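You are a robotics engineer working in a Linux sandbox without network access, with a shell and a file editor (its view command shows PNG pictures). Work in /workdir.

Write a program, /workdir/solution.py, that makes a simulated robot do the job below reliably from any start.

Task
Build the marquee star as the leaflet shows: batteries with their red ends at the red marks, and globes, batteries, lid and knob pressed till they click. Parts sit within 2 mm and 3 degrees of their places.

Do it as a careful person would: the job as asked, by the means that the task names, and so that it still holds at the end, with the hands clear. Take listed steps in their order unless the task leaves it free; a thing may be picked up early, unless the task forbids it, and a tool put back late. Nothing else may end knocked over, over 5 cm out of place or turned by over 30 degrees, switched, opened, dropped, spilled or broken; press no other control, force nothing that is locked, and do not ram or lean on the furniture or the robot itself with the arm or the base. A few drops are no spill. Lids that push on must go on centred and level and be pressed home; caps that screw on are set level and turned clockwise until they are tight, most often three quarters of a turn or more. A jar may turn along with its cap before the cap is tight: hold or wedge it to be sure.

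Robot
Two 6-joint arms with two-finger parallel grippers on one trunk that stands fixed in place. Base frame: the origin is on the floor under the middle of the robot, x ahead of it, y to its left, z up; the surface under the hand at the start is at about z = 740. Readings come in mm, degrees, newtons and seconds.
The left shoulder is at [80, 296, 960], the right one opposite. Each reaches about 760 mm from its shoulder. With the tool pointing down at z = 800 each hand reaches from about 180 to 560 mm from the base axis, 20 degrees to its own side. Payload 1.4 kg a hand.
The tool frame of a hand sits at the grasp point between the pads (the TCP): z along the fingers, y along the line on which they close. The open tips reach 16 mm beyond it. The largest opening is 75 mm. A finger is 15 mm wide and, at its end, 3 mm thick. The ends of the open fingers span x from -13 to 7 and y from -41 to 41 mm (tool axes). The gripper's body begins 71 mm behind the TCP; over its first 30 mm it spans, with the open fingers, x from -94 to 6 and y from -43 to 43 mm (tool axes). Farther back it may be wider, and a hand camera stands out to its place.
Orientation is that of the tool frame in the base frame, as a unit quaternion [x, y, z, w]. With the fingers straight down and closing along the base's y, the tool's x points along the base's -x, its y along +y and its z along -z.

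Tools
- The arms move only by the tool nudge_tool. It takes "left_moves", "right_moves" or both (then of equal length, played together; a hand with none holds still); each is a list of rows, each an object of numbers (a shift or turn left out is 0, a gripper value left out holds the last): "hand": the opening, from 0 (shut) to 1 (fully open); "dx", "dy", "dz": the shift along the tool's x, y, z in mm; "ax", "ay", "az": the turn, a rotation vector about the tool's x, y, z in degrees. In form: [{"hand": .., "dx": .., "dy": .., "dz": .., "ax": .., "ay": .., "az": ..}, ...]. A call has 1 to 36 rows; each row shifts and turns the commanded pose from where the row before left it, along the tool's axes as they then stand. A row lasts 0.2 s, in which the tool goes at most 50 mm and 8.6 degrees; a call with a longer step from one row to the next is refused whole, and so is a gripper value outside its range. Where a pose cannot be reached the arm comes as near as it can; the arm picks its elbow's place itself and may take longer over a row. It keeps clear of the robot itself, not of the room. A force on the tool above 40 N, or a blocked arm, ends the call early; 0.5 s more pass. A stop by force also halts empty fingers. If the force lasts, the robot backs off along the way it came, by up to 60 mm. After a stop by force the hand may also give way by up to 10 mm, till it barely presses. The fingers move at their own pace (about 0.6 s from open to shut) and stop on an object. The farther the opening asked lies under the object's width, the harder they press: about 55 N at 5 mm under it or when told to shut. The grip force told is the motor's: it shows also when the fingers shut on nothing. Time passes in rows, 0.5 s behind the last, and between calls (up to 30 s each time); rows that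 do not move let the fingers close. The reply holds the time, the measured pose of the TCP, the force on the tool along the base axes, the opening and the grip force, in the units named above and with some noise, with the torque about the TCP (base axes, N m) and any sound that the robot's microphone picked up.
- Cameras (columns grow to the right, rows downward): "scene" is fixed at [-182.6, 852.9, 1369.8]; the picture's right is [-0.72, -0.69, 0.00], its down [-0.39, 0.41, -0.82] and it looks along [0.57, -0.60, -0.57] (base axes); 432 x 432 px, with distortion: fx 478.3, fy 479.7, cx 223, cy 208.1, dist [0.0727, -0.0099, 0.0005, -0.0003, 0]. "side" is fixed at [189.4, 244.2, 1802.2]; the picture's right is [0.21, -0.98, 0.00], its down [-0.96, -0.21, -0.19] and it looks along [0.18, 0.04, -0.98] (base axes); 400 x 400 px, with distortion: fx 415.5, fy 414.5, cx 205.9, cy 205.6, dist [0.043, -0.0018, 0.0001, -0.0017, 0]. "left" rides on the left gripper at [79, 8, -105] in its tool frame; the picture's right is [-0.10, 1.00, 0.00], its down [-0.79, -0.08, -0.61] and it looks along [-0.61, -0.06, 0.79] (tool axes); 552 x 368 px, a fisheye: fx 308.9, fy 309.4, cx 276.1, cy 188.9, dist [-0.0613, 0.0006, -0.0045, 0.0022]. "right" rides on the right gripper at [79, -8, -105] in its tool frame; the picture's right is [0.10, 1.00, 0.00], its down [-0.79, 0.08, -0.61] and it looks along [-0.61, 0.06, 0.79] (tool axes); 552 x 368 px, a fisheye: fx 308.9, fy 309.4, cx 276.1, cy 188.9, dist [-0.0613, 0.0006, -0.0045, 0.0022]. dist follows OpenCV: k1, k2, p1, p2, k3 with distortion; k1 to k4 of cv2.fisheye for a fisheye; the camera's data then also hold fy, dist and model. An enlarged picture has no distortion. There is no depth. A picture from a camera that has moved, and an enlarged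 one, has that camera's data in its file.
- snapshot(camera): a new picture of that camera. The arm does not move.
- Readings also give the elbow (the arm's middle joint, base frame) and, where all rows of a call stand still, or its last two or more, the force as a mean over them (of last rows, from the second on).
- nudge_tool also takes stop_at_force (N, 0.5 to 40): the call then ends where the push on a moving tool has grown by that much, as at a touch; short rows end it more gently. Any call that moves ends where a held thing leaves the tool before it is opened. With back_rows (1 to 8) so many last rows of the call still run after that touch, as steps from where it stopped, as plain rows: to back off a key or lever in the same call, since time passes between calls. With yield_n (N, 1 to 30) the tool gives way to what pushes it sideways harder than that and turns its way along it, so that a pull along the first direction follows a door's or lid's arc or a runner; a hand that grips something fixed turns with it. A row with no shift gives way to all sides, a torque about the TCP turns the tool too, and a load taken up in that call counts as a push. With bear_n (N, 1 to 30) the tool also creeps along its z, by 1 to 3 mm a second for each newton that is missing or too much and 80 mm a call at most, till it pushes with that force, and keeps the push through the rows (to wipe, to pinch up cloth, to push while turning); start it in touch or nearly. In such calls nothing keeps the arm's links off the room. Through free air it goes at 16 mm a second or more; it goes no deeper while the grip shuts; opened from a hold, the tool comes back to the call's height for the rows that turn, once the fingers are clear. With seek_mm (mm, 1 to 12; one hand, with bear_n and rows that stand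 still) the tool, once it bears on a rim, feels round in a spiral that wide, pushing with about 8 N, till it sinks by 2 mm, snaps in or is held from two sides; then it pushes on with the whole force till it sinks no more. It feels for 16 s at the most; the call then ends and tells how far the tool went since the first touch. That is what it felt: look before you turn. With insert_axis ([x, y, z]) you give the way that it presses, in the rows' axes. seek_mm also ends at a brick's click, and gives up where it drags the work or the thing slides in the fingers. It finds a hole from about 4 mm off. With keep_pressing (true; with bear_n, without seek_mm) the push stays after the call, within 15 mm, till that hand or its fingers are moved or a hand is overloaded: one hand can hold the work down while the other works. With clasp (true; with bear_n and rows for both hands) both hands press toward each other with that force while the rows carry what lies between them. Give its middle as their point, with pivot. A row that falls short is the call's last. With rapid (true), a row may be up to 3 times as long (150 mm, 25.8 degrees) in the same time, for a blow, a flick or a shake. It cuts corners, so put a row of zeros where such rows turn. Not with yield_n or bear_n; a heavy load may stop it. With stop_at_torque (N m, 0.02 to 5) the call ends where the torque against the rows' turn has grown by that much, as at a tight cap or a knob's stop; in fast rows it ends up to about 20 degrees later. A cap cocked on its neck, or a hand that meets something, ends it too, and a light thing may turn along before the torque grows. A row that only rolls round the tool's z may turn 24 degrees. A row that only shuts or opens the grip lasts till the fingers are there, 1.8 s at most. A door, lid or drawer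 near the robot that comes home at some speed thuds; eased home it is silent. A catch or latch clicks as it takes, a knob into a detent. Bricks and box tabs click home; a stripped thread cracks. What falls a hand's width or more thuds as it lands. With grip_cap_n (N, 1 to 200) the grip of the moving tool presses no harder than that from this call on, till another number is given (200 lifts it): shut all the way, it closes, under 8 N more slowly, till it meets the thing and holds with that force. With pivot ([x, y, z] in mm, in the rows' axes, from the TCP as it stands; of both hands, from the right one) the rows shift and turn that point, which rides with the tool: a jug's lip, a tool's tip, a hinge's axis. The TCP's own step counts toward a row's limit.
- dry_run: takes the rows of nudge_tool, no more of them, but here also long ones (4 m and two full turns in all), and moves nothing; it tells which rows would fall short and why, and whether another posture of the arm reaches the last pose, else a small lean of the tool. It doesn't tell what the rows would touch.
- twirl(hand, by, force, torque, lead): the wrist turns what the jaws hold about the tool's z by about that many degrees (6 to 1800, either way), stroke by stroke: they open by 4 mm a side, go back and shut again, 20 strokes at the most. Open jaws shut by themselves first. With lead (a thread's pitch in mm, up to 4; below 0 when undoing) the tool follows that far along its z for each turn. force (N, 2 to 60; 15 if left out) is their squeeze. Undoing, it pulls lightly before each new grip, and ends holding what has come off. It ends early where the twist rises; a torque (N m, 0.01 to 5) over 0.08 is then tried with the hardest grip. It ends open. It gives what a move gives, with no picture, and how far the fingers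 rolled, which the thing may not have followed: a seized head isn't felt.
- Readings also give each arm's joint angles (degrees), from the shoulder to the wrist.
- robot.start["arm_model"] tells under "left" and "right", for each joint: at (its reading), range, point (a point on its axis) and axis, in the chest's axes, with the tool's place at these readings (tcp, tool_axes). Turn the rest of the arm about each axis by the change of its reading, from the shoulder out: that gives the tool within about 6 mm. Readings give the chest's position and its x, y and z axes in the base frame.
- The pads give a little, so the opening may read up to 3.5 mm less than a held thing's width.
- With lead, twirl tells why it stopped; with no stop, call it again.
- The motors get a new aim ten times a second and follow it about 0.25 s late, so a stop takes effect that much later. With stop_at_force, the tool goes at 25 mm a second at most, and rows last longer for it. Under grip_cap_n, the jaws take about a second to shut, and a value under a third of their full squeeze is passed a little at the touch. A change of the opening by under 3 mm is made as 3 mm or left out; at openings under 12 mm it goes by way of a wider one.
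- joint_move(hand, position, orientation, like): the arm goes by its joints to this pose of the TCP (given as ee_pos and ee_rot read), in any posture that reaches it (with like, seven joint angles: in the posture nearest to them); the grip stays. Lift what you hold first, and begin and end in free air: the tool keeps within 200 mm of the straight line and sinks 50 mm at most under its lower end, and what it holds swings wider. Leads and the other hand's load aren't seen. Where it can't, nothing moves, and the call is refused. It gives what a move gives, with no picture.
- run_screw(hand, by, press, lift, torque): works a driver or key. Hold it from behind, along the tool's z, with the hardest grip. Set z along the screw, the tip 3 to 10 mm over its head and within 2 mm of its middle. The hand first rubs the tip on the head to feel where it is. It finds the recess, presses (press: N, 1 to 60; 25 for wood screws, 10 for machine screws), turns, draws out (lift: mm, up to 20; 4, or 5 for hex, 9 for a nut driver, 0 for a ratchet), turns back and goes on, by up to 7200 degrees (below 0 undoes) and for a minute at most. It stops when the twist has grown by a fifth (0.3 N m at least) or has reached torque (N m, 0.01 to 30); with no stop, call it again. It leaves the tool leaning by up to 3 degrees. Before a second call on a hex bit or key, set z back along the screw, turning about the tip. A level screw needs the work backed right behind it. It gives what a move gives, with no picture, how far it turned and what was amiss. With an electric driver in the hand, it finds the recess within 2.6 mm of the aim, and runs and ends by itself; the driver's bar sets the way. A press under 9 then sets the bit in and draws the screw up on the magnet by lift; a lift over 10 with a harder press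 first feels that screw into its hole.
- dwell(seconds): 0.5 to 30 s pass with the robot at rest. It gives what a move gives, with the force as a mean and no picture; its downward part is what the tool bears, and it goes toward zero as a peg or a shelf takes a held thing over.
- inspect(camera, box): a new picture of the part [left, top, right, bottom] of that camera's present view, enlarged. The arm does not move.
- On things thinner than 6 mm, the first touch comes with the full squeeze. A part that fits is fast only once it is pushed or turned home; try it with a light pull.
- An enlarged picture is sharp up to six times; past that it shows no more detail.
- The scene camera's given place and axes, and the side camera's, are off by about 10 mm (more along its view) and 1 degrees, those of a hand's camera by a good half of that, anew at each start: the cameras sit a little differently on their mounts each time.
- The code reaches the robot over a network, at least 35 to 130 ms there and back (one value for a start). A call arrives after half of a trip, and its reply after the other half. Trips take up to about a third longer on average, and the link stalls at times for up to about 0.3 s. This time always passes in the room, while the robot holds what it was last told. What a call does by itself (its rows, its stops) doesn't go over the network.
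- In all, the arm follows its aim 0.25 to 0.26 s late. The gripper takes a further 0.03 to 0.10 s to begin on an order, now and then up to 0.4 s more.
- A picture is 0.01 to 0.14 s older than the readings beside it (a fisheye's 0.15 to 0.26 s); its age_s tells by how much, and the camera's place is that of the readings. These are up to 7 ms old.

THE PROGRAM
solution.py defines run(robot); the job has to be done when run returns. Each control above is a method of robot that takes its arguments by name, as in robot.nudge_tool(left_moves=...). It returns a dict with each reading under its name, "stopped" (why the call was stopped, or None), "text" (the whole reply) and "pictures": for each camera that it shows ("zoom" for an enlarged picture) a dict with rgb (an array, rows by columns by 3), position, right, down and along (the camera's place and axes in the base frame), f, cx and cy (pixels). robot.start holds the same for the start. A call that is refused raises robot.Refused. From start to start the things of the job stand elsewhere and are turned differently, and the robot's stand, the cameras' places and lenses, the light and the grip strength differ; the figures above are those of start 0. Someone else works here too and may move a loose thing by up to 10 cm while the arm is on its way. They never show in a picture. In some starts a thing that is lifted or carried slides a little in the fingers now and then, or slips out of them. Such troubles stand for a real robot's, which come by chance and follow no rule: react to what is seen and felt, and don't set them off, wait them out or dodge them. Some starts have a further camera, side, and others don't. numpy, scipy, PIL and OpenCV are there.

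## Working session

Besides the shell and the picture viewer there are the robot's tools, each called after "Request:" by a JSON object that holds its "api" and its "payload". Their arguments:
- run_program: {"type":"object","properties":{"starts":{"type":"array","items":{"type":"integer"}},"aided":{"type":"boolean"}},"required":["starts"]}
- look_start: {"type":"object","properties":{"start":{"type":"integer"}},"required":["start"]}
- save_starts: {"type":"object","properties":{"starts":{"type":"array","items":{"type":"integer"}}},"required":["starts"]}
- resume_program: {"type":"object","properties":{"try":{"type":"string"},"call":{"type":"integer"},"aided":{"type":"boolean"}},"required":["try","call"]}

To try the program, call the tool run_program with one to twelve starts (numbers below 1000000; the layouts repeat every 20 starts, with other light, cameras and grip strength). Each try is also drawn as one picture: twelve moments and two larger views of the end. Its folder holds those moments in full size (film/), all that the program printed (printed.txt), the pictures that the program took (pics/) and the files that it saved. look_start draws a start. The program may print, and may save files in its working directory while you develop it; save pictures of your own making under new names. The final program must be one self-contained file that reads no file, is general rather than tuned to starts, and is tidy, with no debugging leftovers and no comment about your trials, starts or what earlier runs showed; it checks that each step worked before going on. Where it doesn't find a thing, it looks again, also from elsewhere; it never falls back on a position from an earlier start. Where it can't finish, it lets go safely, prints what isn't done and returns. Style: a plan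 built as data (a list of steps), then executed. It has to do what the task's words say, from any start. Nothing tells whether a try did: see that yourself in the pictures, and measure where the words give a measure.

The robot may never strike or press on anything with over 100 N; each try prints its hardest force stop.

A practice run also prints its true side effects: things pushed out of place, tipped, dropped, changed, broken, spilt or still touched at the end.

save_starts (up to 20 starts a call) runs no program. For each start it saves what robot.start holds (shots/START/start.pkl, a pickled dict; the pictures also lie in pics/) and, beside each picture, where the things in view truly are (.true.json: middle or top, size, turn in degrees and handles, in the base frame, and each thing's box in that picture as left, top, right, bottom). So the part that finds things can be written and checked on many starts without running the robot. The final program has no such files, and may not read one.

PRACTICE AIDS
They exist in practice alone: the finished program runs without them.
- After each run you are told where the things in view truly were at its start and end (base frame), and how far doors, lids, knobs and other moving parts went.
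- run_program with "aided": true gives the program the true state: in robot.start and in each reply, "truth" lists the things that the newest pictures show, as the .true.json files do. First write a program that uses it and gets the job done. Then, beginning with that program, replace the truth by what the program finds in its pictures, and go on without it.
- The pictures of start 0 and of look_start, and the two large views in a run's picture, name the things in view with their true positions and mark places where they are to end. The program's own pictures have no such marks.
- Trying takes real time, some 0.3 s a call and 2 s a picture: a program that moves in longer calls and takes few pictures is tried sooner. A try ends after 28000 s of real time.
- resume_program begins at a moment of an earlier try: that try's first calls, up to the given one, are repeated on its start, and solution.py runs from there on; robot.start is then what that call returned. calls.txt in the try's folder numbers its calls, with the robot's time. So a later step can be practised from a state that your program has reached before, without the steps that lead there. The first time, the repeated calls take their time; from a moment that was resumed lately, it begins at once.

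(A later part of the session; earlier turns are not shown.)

View /workdir/v/a.png

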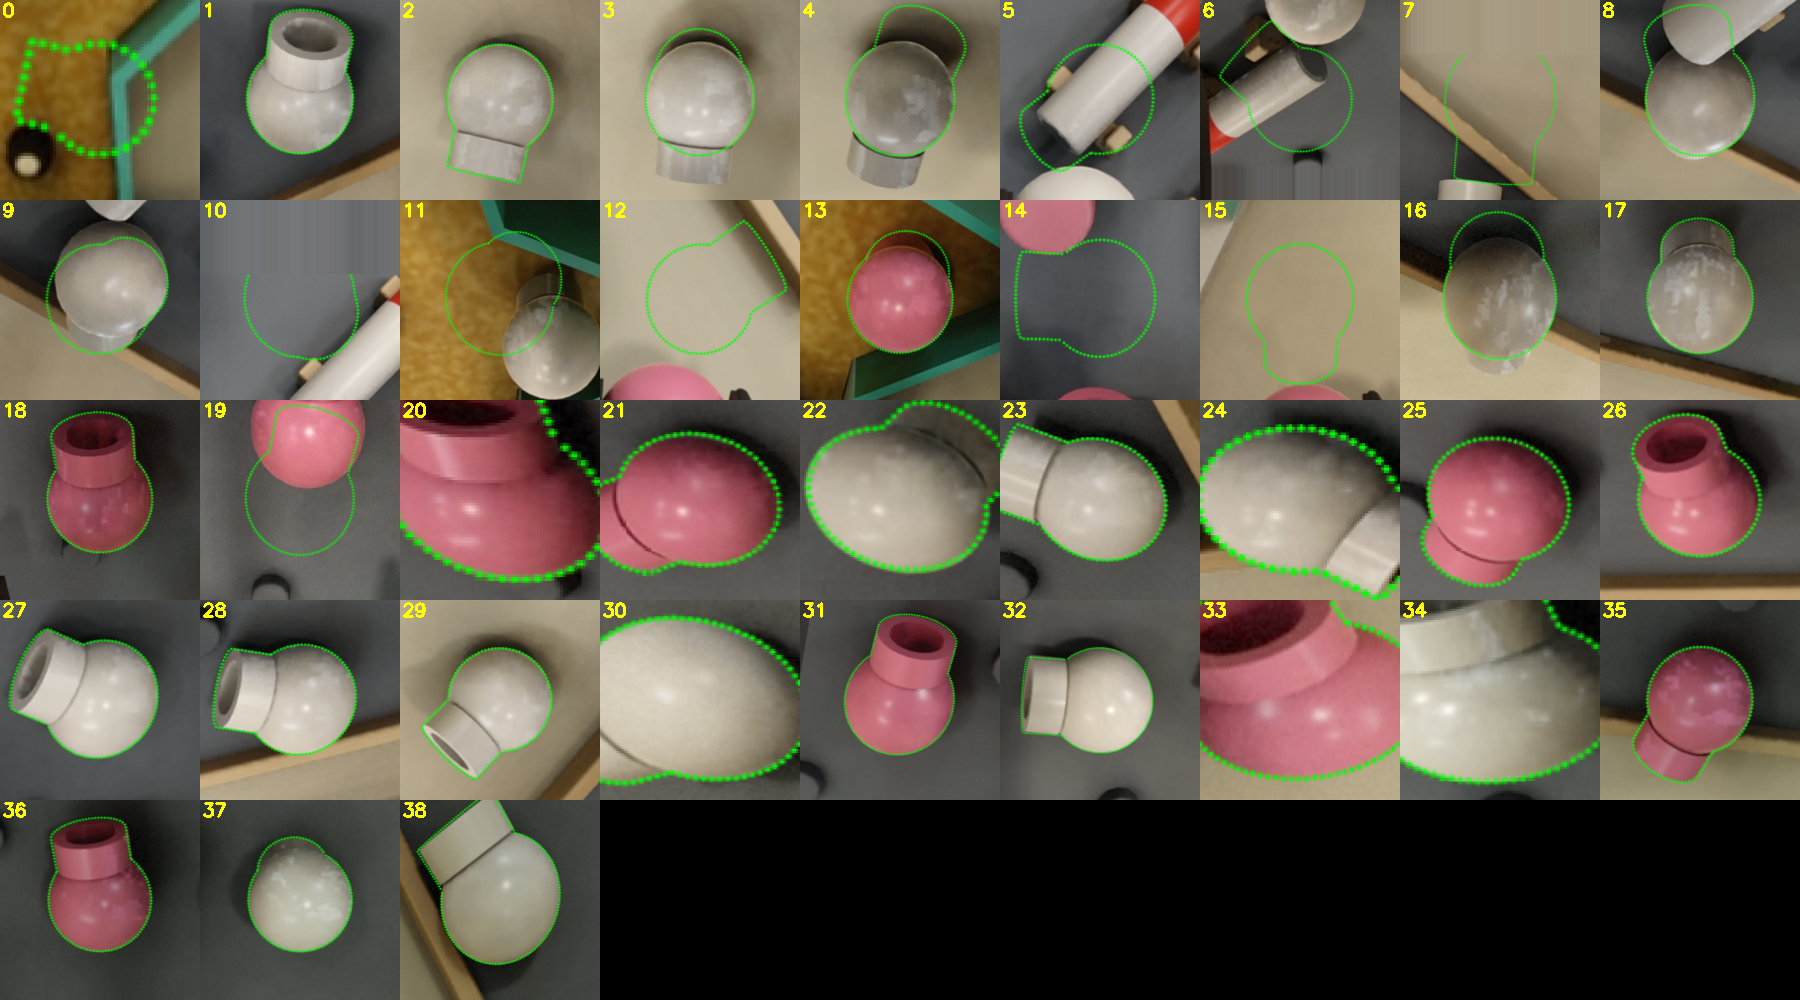

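```bash
cd /workdir; ls; wc -l dev/*.py; cat build.py ed.py lg.sh off.py tg.py
```

```text
build.py
ca.py
cal1.pkl
cal2.pkl
cb.py
cc.py
cd.py
dev
dev_bak1
ed.py
lg.sh
mont.py
off.py
off_old.py
pics
runs
shots
solution.py
start0
survey.py
t.py
tg.py
tplan.py
v
    86 dev/base.py
    14 dev/e1.py
    24 dev/e2.py
    28 dev/e3.py
    27 dev/e4.py
    42 dev/e5.py
    31 dev/e6.py
    50 dev/harness.py
   100 dev/m1_geom.py
    79 dev/m2_solids.py
   282 dev/m3_vision.py
   134 dev/m4_models.py
    58 dev/m5_kin.py
   220 dev/m6_world.py
   182 dev/m7_arm.py
   286 dev/m8_look.py
   267 dev/m9_build.py
    36 dev/shapes0.py
    24 dev/shapes1.py
    10 dev/x1.py
    28 dev/x2.py
    12 dev/x3.py
  2020 total
import sys,glob,base64,pickle
s=''.join(open(f).read() for f in sorted(glob.glob('dev/m[0-9]*.py')))
if len(sys.argv)>1:
    s+=open('dev/harness.py').read()+open(f'dev/{sys.argv[1]}.py').read()
    raws=[open(f'runs/{f}.pkl','rb').read() for f in sys.argv[2:]]
    s+=f'\n_STATE={[base64.b64encode(raw) for raw in raws]!r}\n'
    for f,raw in zip(sys.argv[2:],raws): print(f,'resume at call',pickle.loads(raw)['calls'])
open('solution.py','w').write(s); compile(s,'solution.py','exec'); print(len(s.splitlines()),'lines')
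def sub(f,*pairs):
    import glob
    f=glob.glob(f'dev/{f}*.py')[0] if not f.endswith('.py') else f
    s=open(f).read()
    for a,b in zip(pairs[::2],pairs[1::2]):
        assert a in s,(f,a)
        s=s.replace(a,b)
    open(f,'w').write(s)
#!/bin/bash
# lg.sh run [from-pattern] 
sed -n "/${2:-.}/,\$p" runs/$1/out.txt | cut -c1-${3:-150} | grep -v "^ *File\|^    [a-z~]\|^ *~"
import json,glob,pickle,os,time,sys
for f in sorted(glob.glob('dev/m[0-9]*.py')): exec(compile(open(f).read(),f,'exec'))
from mont import mont
np.set_printoptions(precision=2, suppress=True, linewidth=200)
if os.path.exists('v/a.png'): os.remove('v/a.png')
def loadpic(f):
    d=json.load(open(f[:-4]+'.json')); d={k:(np.array(v) if isinstance(v,list) else v) for k,v in d.items()}
    d['rgb']=cv2.imread(f)[:,:,::-1].copy(); return d
def campose(p): return pose(p['position'],Rotation.from_matrix(np.array([p[k] for k in('right','down','along')]).T).as_matrix())
def rd(r,h): return pose(r[h+'_ee_pos'],Rotation.from_quat(r[h+'_ee_rot']).as_matrix())
def gam(im,g=0.5): return (255*(im/255.)**g).astype(np.uint8)
def draw(view,camera,fits,s=1.0,g=0.7):
    im=cv2.resize(gam(view.image,g)[:,:,::-1],None,fx=s,fy=s,interpolation=cv2.INTER_CUBIC)
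    for f in fits:
        if f.length:
            for u,ok in zip(view.project(apply(inv(camera)@f.place,f.outline.points)),f.good): cv2.circle(im,tuple(np.int32((u+.5)*s*8-4)),6,(0,255,0) if ok else (0,0,255),-1,cv2.LINE_AA,3)
    return im
def truth(s):
    th={}
    for f in glob.glob(f'shots/{s}/pics/*.true.json'):
        for x in json.load(open(f))['things']: th[(x['name'],tuple(x['centre']))]=x
    return list(th.values())
def true_things(s,tr=None):
    out=[]
    for t in tr or truth(s):
        c=np.array(t['centre']); R=rz(t['yaw']); n=t['name']; foot=t['foot_top_z'][0]
        at=lambda k,off,z: out.append(Thing(k,pose([*(c+R@[*off,0])[:2],z],R)))
        if n=='star backboard': at(BOARD,(0,25.85),740)
        elif n=='globe tray': at(TRAY,(0,0),740); at(HOLDERS,(0,0),740)
        elif n=='star tray': at(TRAY,(0,0),740)
        elif n=='glitter liner': at(LINER,(0,-9.5),c[2]-9.5)
        elif n=='star rim': at(RIM,(0,-10.3),c[2]-13)
        elif n=='battery': at(BATTERY,(0,0),c[2])
        elif n=='battery lid': at(LID,(0,0),foot)
        elif n=='dimmer knob': at(KNOB,(0,0),foot)
        elif n=='marquee leaflet': at(LEAFLET,(0,-96),740)
        elif 'shirt' in n: at(SHIRT,(0,0),740)
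        elif 'globe' in n:
            R=R@ry(t['tilt']); out.append(Thing(PINK_GLOBE if 'pink' in n else WHITE_GLOBE,pose(c+R@[0,0,2.6],R)))
    return out

def read_joints(name,reply):
    angles = np.delete(reply[f'{name}_joint angles'], 2)
    J, miss = jacobian(name, angles), reply[f'{name}_ee_pos'] - tool_at(name, angles)[:3, 3]
    return angles + J.T @ np.linalg.solve(J @ J.T + 11 * np.eye(3), miss)
def fits_of(run):
    L=pickle.load(open(f'runs/{run}/log.pkl','rb')); out={}; n=0; last=None; kw0=None
    for name,kw,r in L:
        if name=='fit': out[kw['n']]=dict(kw,pic=pic,reply=last,hand=kw0['camera'])
        else:
            if name in('inspect','snapshot'): kw0=kw; pic=n; n+=1
            else: last=r
    return out
def view_of(run,f):
    return View(loadpic(sorted((p for p in glob.glob(f"runs/{run}/pics/*.png") if '/000_' not in p),key=lambda p:int(p.split('/')[-1].split('_')[0]))[f['pic']]))
exec(open('off.py').read())
def note(t,**k): msg.append(t)
K={k.name:k for k in [*STOCK,HOLDERS,STAND]}; ims=[]
for run,ck in (('018_start3','c2'),('017_start0','c3'),('013_start0','c0'),('013_start3','c0'),('013_start5','c0'),('013_start16','c0')):
    st=pickle.load(open(f'runs/{run}/{ck}.pkl','rb')); b=Bench.__new__(Bench)
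    b.things=[Thing(K[n],p) for n,p,s in st['things'] if 'globe' not in n]; last=None
    for n,f in fits_of(run).items():
        if not ('globe' in f['text'] and f['text'].startswith(('sight','confirm'))) or f['pic']==last or 'False' in f['text']: continue
        last=f['pic']; v=view_of(run,f); arm=[a for a in st['arms'] if a['name']==f['hand']][0]
        class A: tool=f['camera']@inv(arm['mount']); width=f['reply'][f['hand']+'_width'] if f['reply'] else 75
        kind=PINK_GLOBE if 'pink' in f['text'] else WHITE_GLOBE; msg=[]; t0=time.time()
        F=b.fit_globe(A,(v,f['camera']),kind,shifted(f['place'],[1,1,0]),5,[])
        print(len(ims),run[:3],n,'%.2f'%F.share,F.place[:3,3],'old',f['place'][:3,3],'t%.0f b%.0f'%(angle_between(f['place'][:3,2],UP),heading(f['place'][:3,2])%360),msg[0][5:],'%.1fs'%(time.time()-t0))
        if F.length: F.outline=Outline(v,kind.solids,inv(f['camera'])@F.place); F.good=np.ones(len(F.outline),bool)
        im=draw(v,f['camera'],[F]); c=v.project(apply(inv(f['camera']),F.place[:3,3])); r=int(24*v.focal[0]/norm(F.place[:3,3]-f['camera'][:3,3]))
        im=cv2.resize(cv2.getRectSubPix(im,(2*r,2*r),tuple(map(float,c))),(200,200),interpolation=cv2.INTER_AREA); cv2.putText(im,str(len(ims)),(2,16),0,0.6,(0,255,255),2); ims.append(im)
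ims+=[ims[0]*0]*(-len(ims)%9)
cv2.imwrite('v/a.png',np.vstack([np.hstack(ims[i:i+9]) for i in range(0,len(ims),9)]))
```

```bash
cd /workdir; cat dev/m1*.py dev/m2*.py dev/m3*.py
```

```text
import functools
import itertools
from dataclasses import dataclass

import cv2
import numpy as np
from scipy.optimize import least_squares
from scipy.spatial import ConvexHull
from scipy.spatial.transform import Rotation

# ----------------------------------------------------------------------------
# Poses (4 x 4 matrices, mm) and turns (degrees)
# ----------------------------------------------------------------------------

UP = np.array([0.0, 0.0, 1.0])
DOWN = np.diag([-1.0, 1.0, -1.0])


def turn(vector):
    return cv2.Rodrigues(np.radians(np.array(vector, float)))[0]


def turn_vector(R):
    return np.degrees(Rotation.from_matrix(R).as_rotvec())


def rx(angle):
    return turn([angle, 0, 0])


def ry(angle):
    return turn([0, angle, 0])


def rz(angle):
    return turn([0, 0, angle])


def pose(position=(0, 0, 0), R=np.eye(3)):
    T = np.eye(4)
    T[:3, :3], T[:3, 3] = R, position
    return T


def inv(T):
    return pose(-T[:3, :3].T @ T[:3, 3], T[:3, :3].T)


def apply(T, points):
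    return np.asarray(points, float) @ T[:3, :3].T + T[:3, 3]


def shifted(T, shift):
    T = T.copy()
    T[..., :3, 3] += shift
    return T


def twist(x):
    """The pose that shifts by x[:3] and turns by x[3:]."""
    return pose(x[:3], turn(x[3:6]))


def untwist(T):
    return np.r_[T[:3, 3], turn_vector(T[:3, :3])]


def norm(v):
    return float(np.linalg.norm(v))


def unit(v):
    return np.asarray(v, float) / (norm(v) + 1e-12)


def angle_between(a, b):
    return float(np.degrees(np.arccos(np.clip(unit(a) @ unit(b), -1, 1))))


def turn_between(A, B):
    return norm(turn_vector(A[:3, :3].T @ B[:3, :3]))


def swing(a, b):
    """The shortest turn that takes direction a to direction b."""
    return turn(unit(np.cross(a, b)) * angle_between(a, b))


def heading(v):
    return float(np.degrees(np.arctan2(v[1], v[0])))


def wrap(angle, period=360.0):
    return (angle + period / 2) % period - period / 2


def polar(radius, angle):
    return radius * np.array([np.cos(np.radians(angle)), np.sin(np.radians(angle))])


# ----------------------------------------------------------------------------
# Convex solids, of which all things are modelled
# ----------------------------------------------------------------------------

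PAINTS = {
    'black': (14, 13, 12), 'board': (150, 138, 121), 'table': (160, 141, 105), 'felt': (66, 62, 57),
    'wood': (165, 122, 65), 'gold': (140, 92, 18), 'teal': (28, 112, 88), 'pink': (170, 72, 84),
    'red': (150, 20, 14), 'white': (196, 181, 162), 'lamp': (180, 160, 105), 'steel': (70, 65, 55),
    'mint': (62, 125, 95), 'hand': (15, 14, 13),
}


class Solid:
    """The convex hull of some points. Only a traced solid's outline is sought in pictures."""

    def __init__(self, points, paint, traced=True):
        self.points, self.paint, self.traced = np.array(points, float), paint, traced
        self.planes = np.unique(ConvexHull(self.points).equations.round(6), axis=0)
        self.middle = (self.points.min(0) + self.points.max(0)) / 2
        self.radius = np.linalg.norm(self.points - self.middle, axis=1).max()

    def moved(self, place):
        return Solid(apply(place, self.points), self.paint, self.traced)

    def corners(self, eye):
        return self.points

    def depths(self, eyes, rays):
        """How far along each unit ray the solid begins; inf where it is missed."""
        slope = rays @ self.planes[:, :3].T
        t = -(eyes @ self.planes[:, :3].T + self.planes[:, 3]) / np.where(np.abs(slope) < 1e-9, 1e-9, slope)
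        enter = np.where(slope <= -1e-9, t, -np.inf).max(-1)
        leave = np.where(slope > -1e-9, t, np.inf).min(-1)
        return np.where((enter < leave) & (enter > 0), enter, np.inf)


class Ball:
    def __init__(self, radius, paint, middle=np.zeros(3)):
        self.middle, self.radius, self.paint, self.traced = middle, radius, paint, True
        self.points = middle + radius * np.array([unit(p) for p in itertools.product((-1, 0, 1), repeat=3) if any(p)])

    def moved(self, place):
        return Ball(self.radius, self.paint, apply(place, self.middle))

    def corners(self, eye):
        share = self.radius / norm(eye - self.middle)
        rim = np.c_[polar(self.radius * np.sqrt(max(1 - share ** 2, 0)), np.arange(0, 360, 3.0)).T,
                    np.full(120, self.radius * share)]
        return self.middle + rim @ swing(UP, eye - self.middle + 1e-6).T

    def depths(self, eyes, rays):
        to = self.middle - eyes
        along = (rays * to).sum(-1)
        square = along ** 2 - (to * to).sum(-1) + self.radius ** 2
        return np.where((square > 0) & (along > 0), along - np.sqrt(np.abs(square)), np.inf)


def prism(outline, bottom, top, paint, traced=True):
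    return Solid([(x, y, z) for x, y in outline for z in (bottom, top)], paint, traced)


def block(xs, ys, zs, paint, traced=True):
    return Solid(list(itertools.product(xs, ys, zs)), paint, traced)


def lathe(profile, paint, place=np.eye(4), traced=True):
    """A round solid about z from (radius, height) pairs."""
    rings = [(*polar(r, a), z) for r, z in profile for a in np.arange(0, 360, 9.0)]
    return Solid(apply(place, rings), paint, traced)


def star(tip, notch, bottom, top, paint):
    return [prism([(0, 0), polar(notch, a - 36), polar(tip, a), polar(notch, a + 36)], bottom, top, paint)
            for a in STAR_POINTS]


STAR_POINTS = (90, 162, 18, 234, 306)


# ----------------------------------------------------------------------------
# Pictures: the outlines of the models are fitted to the edges in them
# ----------------------------------------------------------------------------

class View:
    """A picture with its lens. Points are given in the camera's frame (right, down, along)."""

    def __init__(self, picture):
        self.image = np.asarray(picture['rgb'], np.float32)
        self.size = np.array(self.image.shape[1::-1])
        self.focal = np.array([picture['f'], picture.get('fy', picture['f'])])
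        self.centre = np.array([picture['cx'], picture['cy']])
        self.fisheye = picture.get('model') == 'fisheye'
        self.bend = picture.get('dist', np.zeros(4))

    def stretch(self, angle):
        return angle * (1 + sum(k * angle ** (2 * i + 2) for i, k in enumerate(self.bend[:4])))

    def project(self, points):
        points = np.asarray(points, float)
        if self.fisheye:
            off = np.hypot(points[..., :1], points[..., 1:2]) + 1e-9
            flat = points[..., :2] / off * self.stretch(np.minimum(np.arctan2(off, points[..., 2:]), 1.3))
        else:
            flat = points[..., :2] / np.maximum(points[..., 2:], 1e-3)
        return flat * self.focal + self.centre

    def rays(self, pixels):
        flat = (np.asarray(pixels, float) - self.centre) / self.focal
        off = np.hypot(flat[..., :1], flat[..., 1:]) + 1e-9
        table = np.linspace(0, 1.3, 300)
        angle = np.interp(off, self.stretch(table), table) if self.fisheye else np.arctan(off)
        return np.concatenate([flat / off * np.sin(angle), np.cos(angle)], -1)

    def holds(self, pixels, margin=0.0):
        inside = ((pixels >= margin) & (pixels <= self.size - 1 - margin)).all(-1)
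        return inside & (np.linalg.norm((pixels - self.centre) / self.focal, axis=-1) < 0.93 if self.fisheye else True)

    def colours(self, pixels):
        grid = pixels.astype(np.float32)
        return cv2.remap(self.image, grid[..., 0], grid[..., 1], cv2.INTER_LINEAR, borderMode=cv2.BORDER_REPLICATE)


def cast(bodies, rays):
    """For each ray, the number of the first solid met among all bodies' solids, or -1."""
    nearest, first, number = np.full(len(rays), np.inf), np.full(len(rays), -1), 0
    for solids, place in bodies:
        eye, local = inv(place)[:3, 3], rays @ place[:3, :3]
        to = np.array([solid.middle for solid in solids]) - eye
        reached = (to @ local.T) ** 2 >= ((to * to).sum(1) - [solid.radius ** 2 for solid in solids])[:, None]
        for i in np.flatnonzero(reached.any(1)):
            near = np.flatnonzero(reached[i])
            depth = solids[i].depths(eye, local[near])
            closer = depth < nearest[near]
            nearest[near[closer]], first[near[closer]] = depth[closer], number + i
        number += len(solids)
    return first


def trace(view, solid, place, spacing):
    """Points along a solid's outline (its own frame), their pixels and the outward normals there."""
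    corners = solid.corners(inv(place)[:3, 3])
    seen = apply(place, corners)
    if seen[:, 2].min() < 3:
        return np.zeros((0, 3)), np.zeros((0, 2)), np.zeros((0, 2))
    flat = seen[:, :2] / seen[:, 2:] * view.focal[0]
    ring = cv2.convexHull(flat.astype(np.float32), returnPoints=False)[:, 0]
    after = np.roll(ring, -1)
    lengths = np.linalg.norm(flat[after] - flat[ring], axis=1) + 1e-9
    ends = np.cumsum(lengths)
    count = int(np.clip(ends[-1] / spacing, 8, 600))
    at = (np.arange(count) + 0.5) * ends[-1] / count
    side = np.searchsorted(ends, at)
    a, b = ring[side], after[side]
    share = 1 - (ends[side] - at) / lengths[side]
    share = share * seen[a, 2] / (share * seen[a, 2] + (1 - share) * seen[b, 2])
    points = corners[a] + share[:, None] * (corners[b] - corners[a])
    pixels = view.project(apply(place, points))
    tangent = view.project(apply(place, points + 1e-3 * (corners[b] - corners[a]))) - pixels
    normals = np.c_[tangent[:, 1], -tangent[:, 0]] / (np.linalg.norm(tangent, axis=1)[:, None] + 1e-15)
    keep = view.holds(pixels, 3)
    return points[keep], pixels[keep], normals[keep]


def tone(colours):
    return np.log(np.asarray(colours, np.float32) + 12)


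def likeness(steps, expected):
    """How well steps of tone (last axis: the colours) match the expected one, from 0 to 1.

    The more two paints differ in hue, the less it counts which of them is lit more brightly.
    """
    light = expected.mean(-1, keepdims=True)
    hue = np.linalg.norm(expected - light, axis=-1, keepdims=True)
    dimming = 1 - np.clip(np.abs(light) / (2.5 * hue + 1e-6), 0.2, 1)
    steps, expected = steps - dimming * steps.mean(-1, keepdims=True), expected - dimming * light
    size = np.linalg.norm(expected, axis=-1) + 1e-6
    agree = np.maximum((steps * expected).sum(-1), 0) / size
    strength = agree / size * (agree / (np.linalg.norm(steps, axis=-1) + 1e-6)) ** 3
    return strength / (strength + 0.35)


class Outline:
    """The visible edges of a model, each with the step of tone that is expected across it."""

    def __init__(self, view, solids, place, others=(), backdrop='table', spacing=4.0):
        traced = [(i, *trace(view, s, place, spacing)) for i, s in enumerate(solids) if s.traced]
        owner = np.concatenate([np.full(len(t[1]), t[0]) for t in traced])
        points, pixels, normals = (np.concatenate([t[k] for t in traced]) for k in (1, 2, 3))
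        bodies = [(solids, place), *others]
        paints = np.array([s.paint for body, _ in bodies for s in body] + [backdrop])
        probes = pixels + np.array([-2.2, -0.3, 0.3, 2.2])[:, None, None] * normals
        deep, inner, outer, far = cast(bodies, view.rays(probes.reshape(-1, 2))).reshape(4, -1)
        tones = tone([PAINTS[p] for p in paints])
        steps = tones[inner] - tones[outer]
        keep = ((inner == owner) & (paints[deep] == paints[inner]) & (paints[far] == paints[outer])
                & (np.linalg.norm(steps, axis=1) > 0.12))
        self.view, self.tones, self.steps = view, tones[owner[keep]], steps[keep]
        self.shaded = self.steps - 0.55 * (paints[inner] == 'white')[keep, None]
        self.points, self.pixels, self.normals = points[keep], pixels[keep], normals[keep]

    def __len__(self):
        return len(self.points)

    def hue_miss(self):
        """How far the hue just inside the edges is from that of the paints."""
        off = tone(self.view.colours((self.pixels - 3 * self.normals)[None])[0]) - self.tones
        return norm(np.median(off - off.mean(1, keepdims=True), axis=0))

    def profiles(self, reach):
        """Colours across each edge, and how well each offset looks like the expected step."""
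        offsets = np.arange(-reach - 4, reach + 5.0)
        across = self.pixels[:, None] + offsets[:, None] * self.normals[:, None]
        along = (self.normals[:, ::-1] * [1, -1])[:, None]
        colours = sum(self.view.colours(across + k * along) for k in (-1.5, 0, 1.5)) / 3
        t = tone(colours)
        steps = (t[:, 1:-7] + t[:, 2:-6] + t[:, 3:-5] - t[:, 5:-3] - t[:, 6:-2] - t[:, 7:-1]) / 3
        score = np.maximum(likeness(steps, self.steps[:, None]), likeness(steps, self.shaded[:, None]))
        unrest = np.linalg.norm(t[:, 8:] - t[:, 6:-2], axis=-1) / (np.linalg.norm(steps, axis=-1) + 0.05)
        return colours, score / (1 + unrest ** 2) * self.view.holds(across[:, 4:-4], 1)

    def find(self, reach):
        """The offset of the best edge along each normal, to a fraction of a pixel, and its quality."""
        colours, score = self.profiles(reach)
        offsets, rows = np.arange(-reach, reach + 1.0), np.arange(len(self))
        peaks = (score >= np.roll(score, 1, 1)) & (score >= np.roll(score, -1, 1))
        best = np.argmax(score * peaks * np.exp(-0.5 * (offsets / (0.8 * reach)) ** 2), axis=1)
        near = colours[rows[:, None], best[:, None] + np.arange(1, 8)]
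        rise = np.einsum('nlc,nc->nl', np.diff(near, axis=1), near[:, -2] - near[:, 1])
        rise = np.maximum(rise - 0.15 * rise.max(1, keepdims=True), 1e-9)
        return offsets[best] + rise @ np.arange(-2.5, 3) / rise.sum(1), score[rows, best]

    def best_shift(self, reach):
        """The shift of the whole outline, within reach pixels, that meets the most edges."""
        pace = max(1, reach // 24)
        score = self.profiles(int(1.5 * reach) + 1)[1]
        score = cv2.dilate(score.astype(np.float32), np.ones((1, 2 * max(pace, reach // 12) + 1)))
        grid = np.arange(-reach, reach + 1, pace)
        shifts = np.stack(np.meshgrid(grid, grid), -1).reshape(-1, 2)
        columns = np.rint(self.normals @ shifts.T).astype(int) + score.shape[1] // 2
        total = np.take_along_axis(score, columns, 1).mean(0) * (1 - 0.1 * (shifts ** 2).sum(1) / reach ** 2)
        return shifts[np.argmax(total)]


class Fit:
    """A model's pose, found in a picture from a guess that may be off by reach (mm).

    spread says how far it may shift (mm) and turn (degrees) along the given axes. share is the part of the
    expected edges that the picture bears out, length how much edge there was to see (mm). Blur may swell
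    or shrink the whole outline a little, which is the seventh unknown.
    """

    def __init__(self, view, camera, solids, guess, spread, others=(), reach=4.0, axes=np.eye(3)):
        self.place, self.share, self.length, self.support, self.hue_miss = guess, 0.0, 0.0, -np.inf, np.inf
        back = inv(camera)
        others = [(body, back @ place) for body, place in others]
        outline = Outline(view, solids, back @ guess, others)
        if len(outline) < 10:
            return
        self.frame = pose(apply(guess, outline.points.mean(0)), axes)
        before, after = back @ self.frame, inv(self.frame) @ guess
        middle = before[:3, 3]
        across = view.project(middle + swing(UP, middle).T[:2]) - view.project(middle)
        scale = np.sqrt(abs(np.linalg.det(across)))
        prior, x = np.diag(1 / np.r_[spread, 0.2 + 0.06 * scale] ** 2), np.zeros(7)
        reach = int(np.clip(reach * scale, 3, 160))
        if reach > 8:
            aim = view.rays(view.project(middle) + outline.best_shift(reach)) * norm(middle)
            x[:3] = before[:3, :3].T @ (aim - middle)
            reach = max(6, reach // 2)
        for reach in (reach, max(4, reach // 2), max(4, reach // 4), 3):
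            outline = Outline(view, solids, before @ twist(x) @ after, others)
            if len(outline) < 10:
                return
            offsets, quality = outline.find(reach)
            targets = outline.pixels + offsets[:, None] * outline.normals
            worth = np.clip((quality - 0.15) / 0.4, 0, 1) * min(1.0, 60 / len(outline))

            def misses(x):
                pixels = view.project(apply(before @ twist(x) @ after, outline.points))
                return ((pixels - targets) * outline.normals).sum(1) + x[6]

            slopes = np.array([(misses(x + e) - misses(x - e)) / 0.02 for e in 0.01 * np.eye(7)]).T
            for width in reach * np.array([0.6, 0.4, 0.3, 0.25]):
                miss = misses(x)
                weight = worth / (1 + (miss / width) ** 2) ** 2 / (0.3 + 0.08 * reach) ** 2
                stiffness = slopes.T @ (weight[:, None] * slopes) + prior
                x = x - np.linalg.solve(stiffness, slopes.T @ (weight * miss) + prior @ x)
        self.place, self.outline, self.targets = self.frame @ twist(x) @ after, outline, targets
        self.good = (np.abs(misses(x)) < max(1.3, 0.25 * scale)) & (quality > 0.2)
        self.share, self.length = float(self.good.mean()), 4.0 * len(outline) / scale
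        self.support = (2 * self.share - 1) * self.length
        self.covariance, self.shot = np.linalg.inv(stiffness), (view, camera)
        self.hue_miss, self.swell = outline.hue_miss(), -x[6] / scale


def neck_lengths(view, centre, axes):
    """For each way that the axis of a globe may point, how much of its neck's outline the picture shows (mm)."""
    sight, scale = unit(centre), view.focal[0] / norm(centre)
    across = np.cross(axes, sight)
    across /= np.linalg.norm(across, axis=1)[:, None] + 1e-9
    outward = np.cross(axes, across) * -np.sign(axes @ sight)[:, None]
    side = [(depth, NECK, 0) for depth in np.arange(8, NECK_END, 1.5)]
    shape = np.array([*side, *((NECK_END, *polar(NECK, a)) for a in range(0, 181, 10)), *(side[::-1] * np.array([1, -1, 1]))])
    points = centre + shape @ np.stack([-axes, across, outward], 1)
    pixels = view.project(points)
    along, middles = np.diff(pixels, axis=1), (pixels[:, 1:] + pixels[:, :-1]) / 2
    lengths = np.linalg.norm(along, axis=-1) + 1e-9
    beyond = np.linalg.norm(np.cross(points[:, 1:] + points[:, :-1], sight), axis=-1) / (
        (points[:, 1:] + points[:, :-1]) @ sight) * norm(centre) > BALL + 0.7
    tones = cv2.GaussianBlur(tone(view.image), (0, 0), max(0.8, 0.3 * scale))
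    grid = middles.astype(np.float32)
    dx, dy = (cv2.remap(cv2.Sobel(tones, -1, *order, scale=max(0.35, scale / 8)), grid, None, cv2.INTER_LINEAR)
              for order in ((1, 0), (0, 1)))
    step = np.linalg.norm(dx * along[..., 1:] - dy * along[..., :1], axis=-1) / lengths
    step *= (step / (np.sqrt((dx ** 2 + dy ** 2).sum(-1)) + 0.01)) ** 4
    return ((step / (step + 0.08) - 0.3) * lengths * beyond).sum(1) / scale


def scan(view, camera, solids, period, floor, backdrop, hidden, count):
    """Likely poses of a model that lies level anywhere in the picture, by laying its plan over a plan view."""
    size = max(norm(s.middle[:2]) + s.radius for s in solids)
    cell = float(np.clip(size / 30, 1.3, 4.0))
    above = View({'rgb': np.zeros((1000, 1000, 3)), 'f': 1e4, 'cx': 500, 'cy': 500})
    plan = Outline(above, solids, pose([0, 0, 5e3], rx(180)), backdrop=backdrop, spacing=max(4, size / 4))
    low = plan.points[:, 2] < plan.points[:, 2].min() + 25
    points, normals, steps = plan.points[low], plan.normals[low] * [1, -1], plan.steps[low]
    height = floor + points[:, 2].mean()

    corner = np.maximum(camera[:2, 3] - 520, WORKTOP[0])
    shape = ((np.minimum(camera[:2, 3] + 520, WORKTOP[1]) - corner) / cell).astype(int)
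    ground = np.concatenate([corner + cell * np.moveaxis(np.indices(shape), 0, -1), np.full((*shape, 1), height)], -1)
    pixels = view.project(apply(inv(camera), ground))
    clear = view.holds(pixels, 2)
    clear[clear] = ~hidden[tuple(pixels[clear].astype(int).T[::-1])]
    if not clear.any():
        return []
    window = tuple(slice(i.min(), i.max() + 1) for i in np.nonzero(clear))
    ground, pixels, clear = ground[window], pixels[window], cv2.erode(clear[window].astype(np.uint8), np.ones((5, 5)))
    tones = cv2.GaussianBlur(tone(view.colours(pixels)), (0, 0), 1.2)
    slopes = [cv2.Sobel(tones, -1, *order, scale=0.45) for order in ((0, 1), (1, 0))]
    pad = int(size / cell) + 2
    expected, sort = np.unique(steps.round(3), axis=0, return_inverse=True)

    @functools.cache
    def field(kind, eighth):
        dx, dy = polar(1, 22.5 * eighth).astype(np.float32)
        return np.pad(likeness(-dx * slopes[0] - dy * slopes[1], expected[kind]) * clear, pad)

    yaws = np.linspace(0, period, int(np.ceil(period / max(4, 170 * cell / size))), endpoint=False) if period else [0]
    scores = np.zeros((len(yaws), *clear.shape), np.float32)
    for score, yaw in zip(scores, yaws):
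        R = rz(yaw)[:2, :2]
        for (i, j), normal, kind in zip(np.rint(points[:, :2] @ R.T / cell).astype(int) + pad, normals @ R.T, sort):
            score += field(kind, round(heading(normal) / 22.5) % 16)[i:i + len(clear), j:j + clear.shape[1]]
    best = scores.max(0) / len(points)
    peaks = np.argwhere((best >= cv2.dilate(best, np.ones((9, 9)))) & (best > 0.12))
    peaks = sorted(peaks, key=lambda p: -best[tuple(p)])[:count]
    return [(best[i, j], pose([*ground[i, j, :2], floor], rz(yaws[scores[:, i, j].argmax()]))) for i, j in peaks]
```

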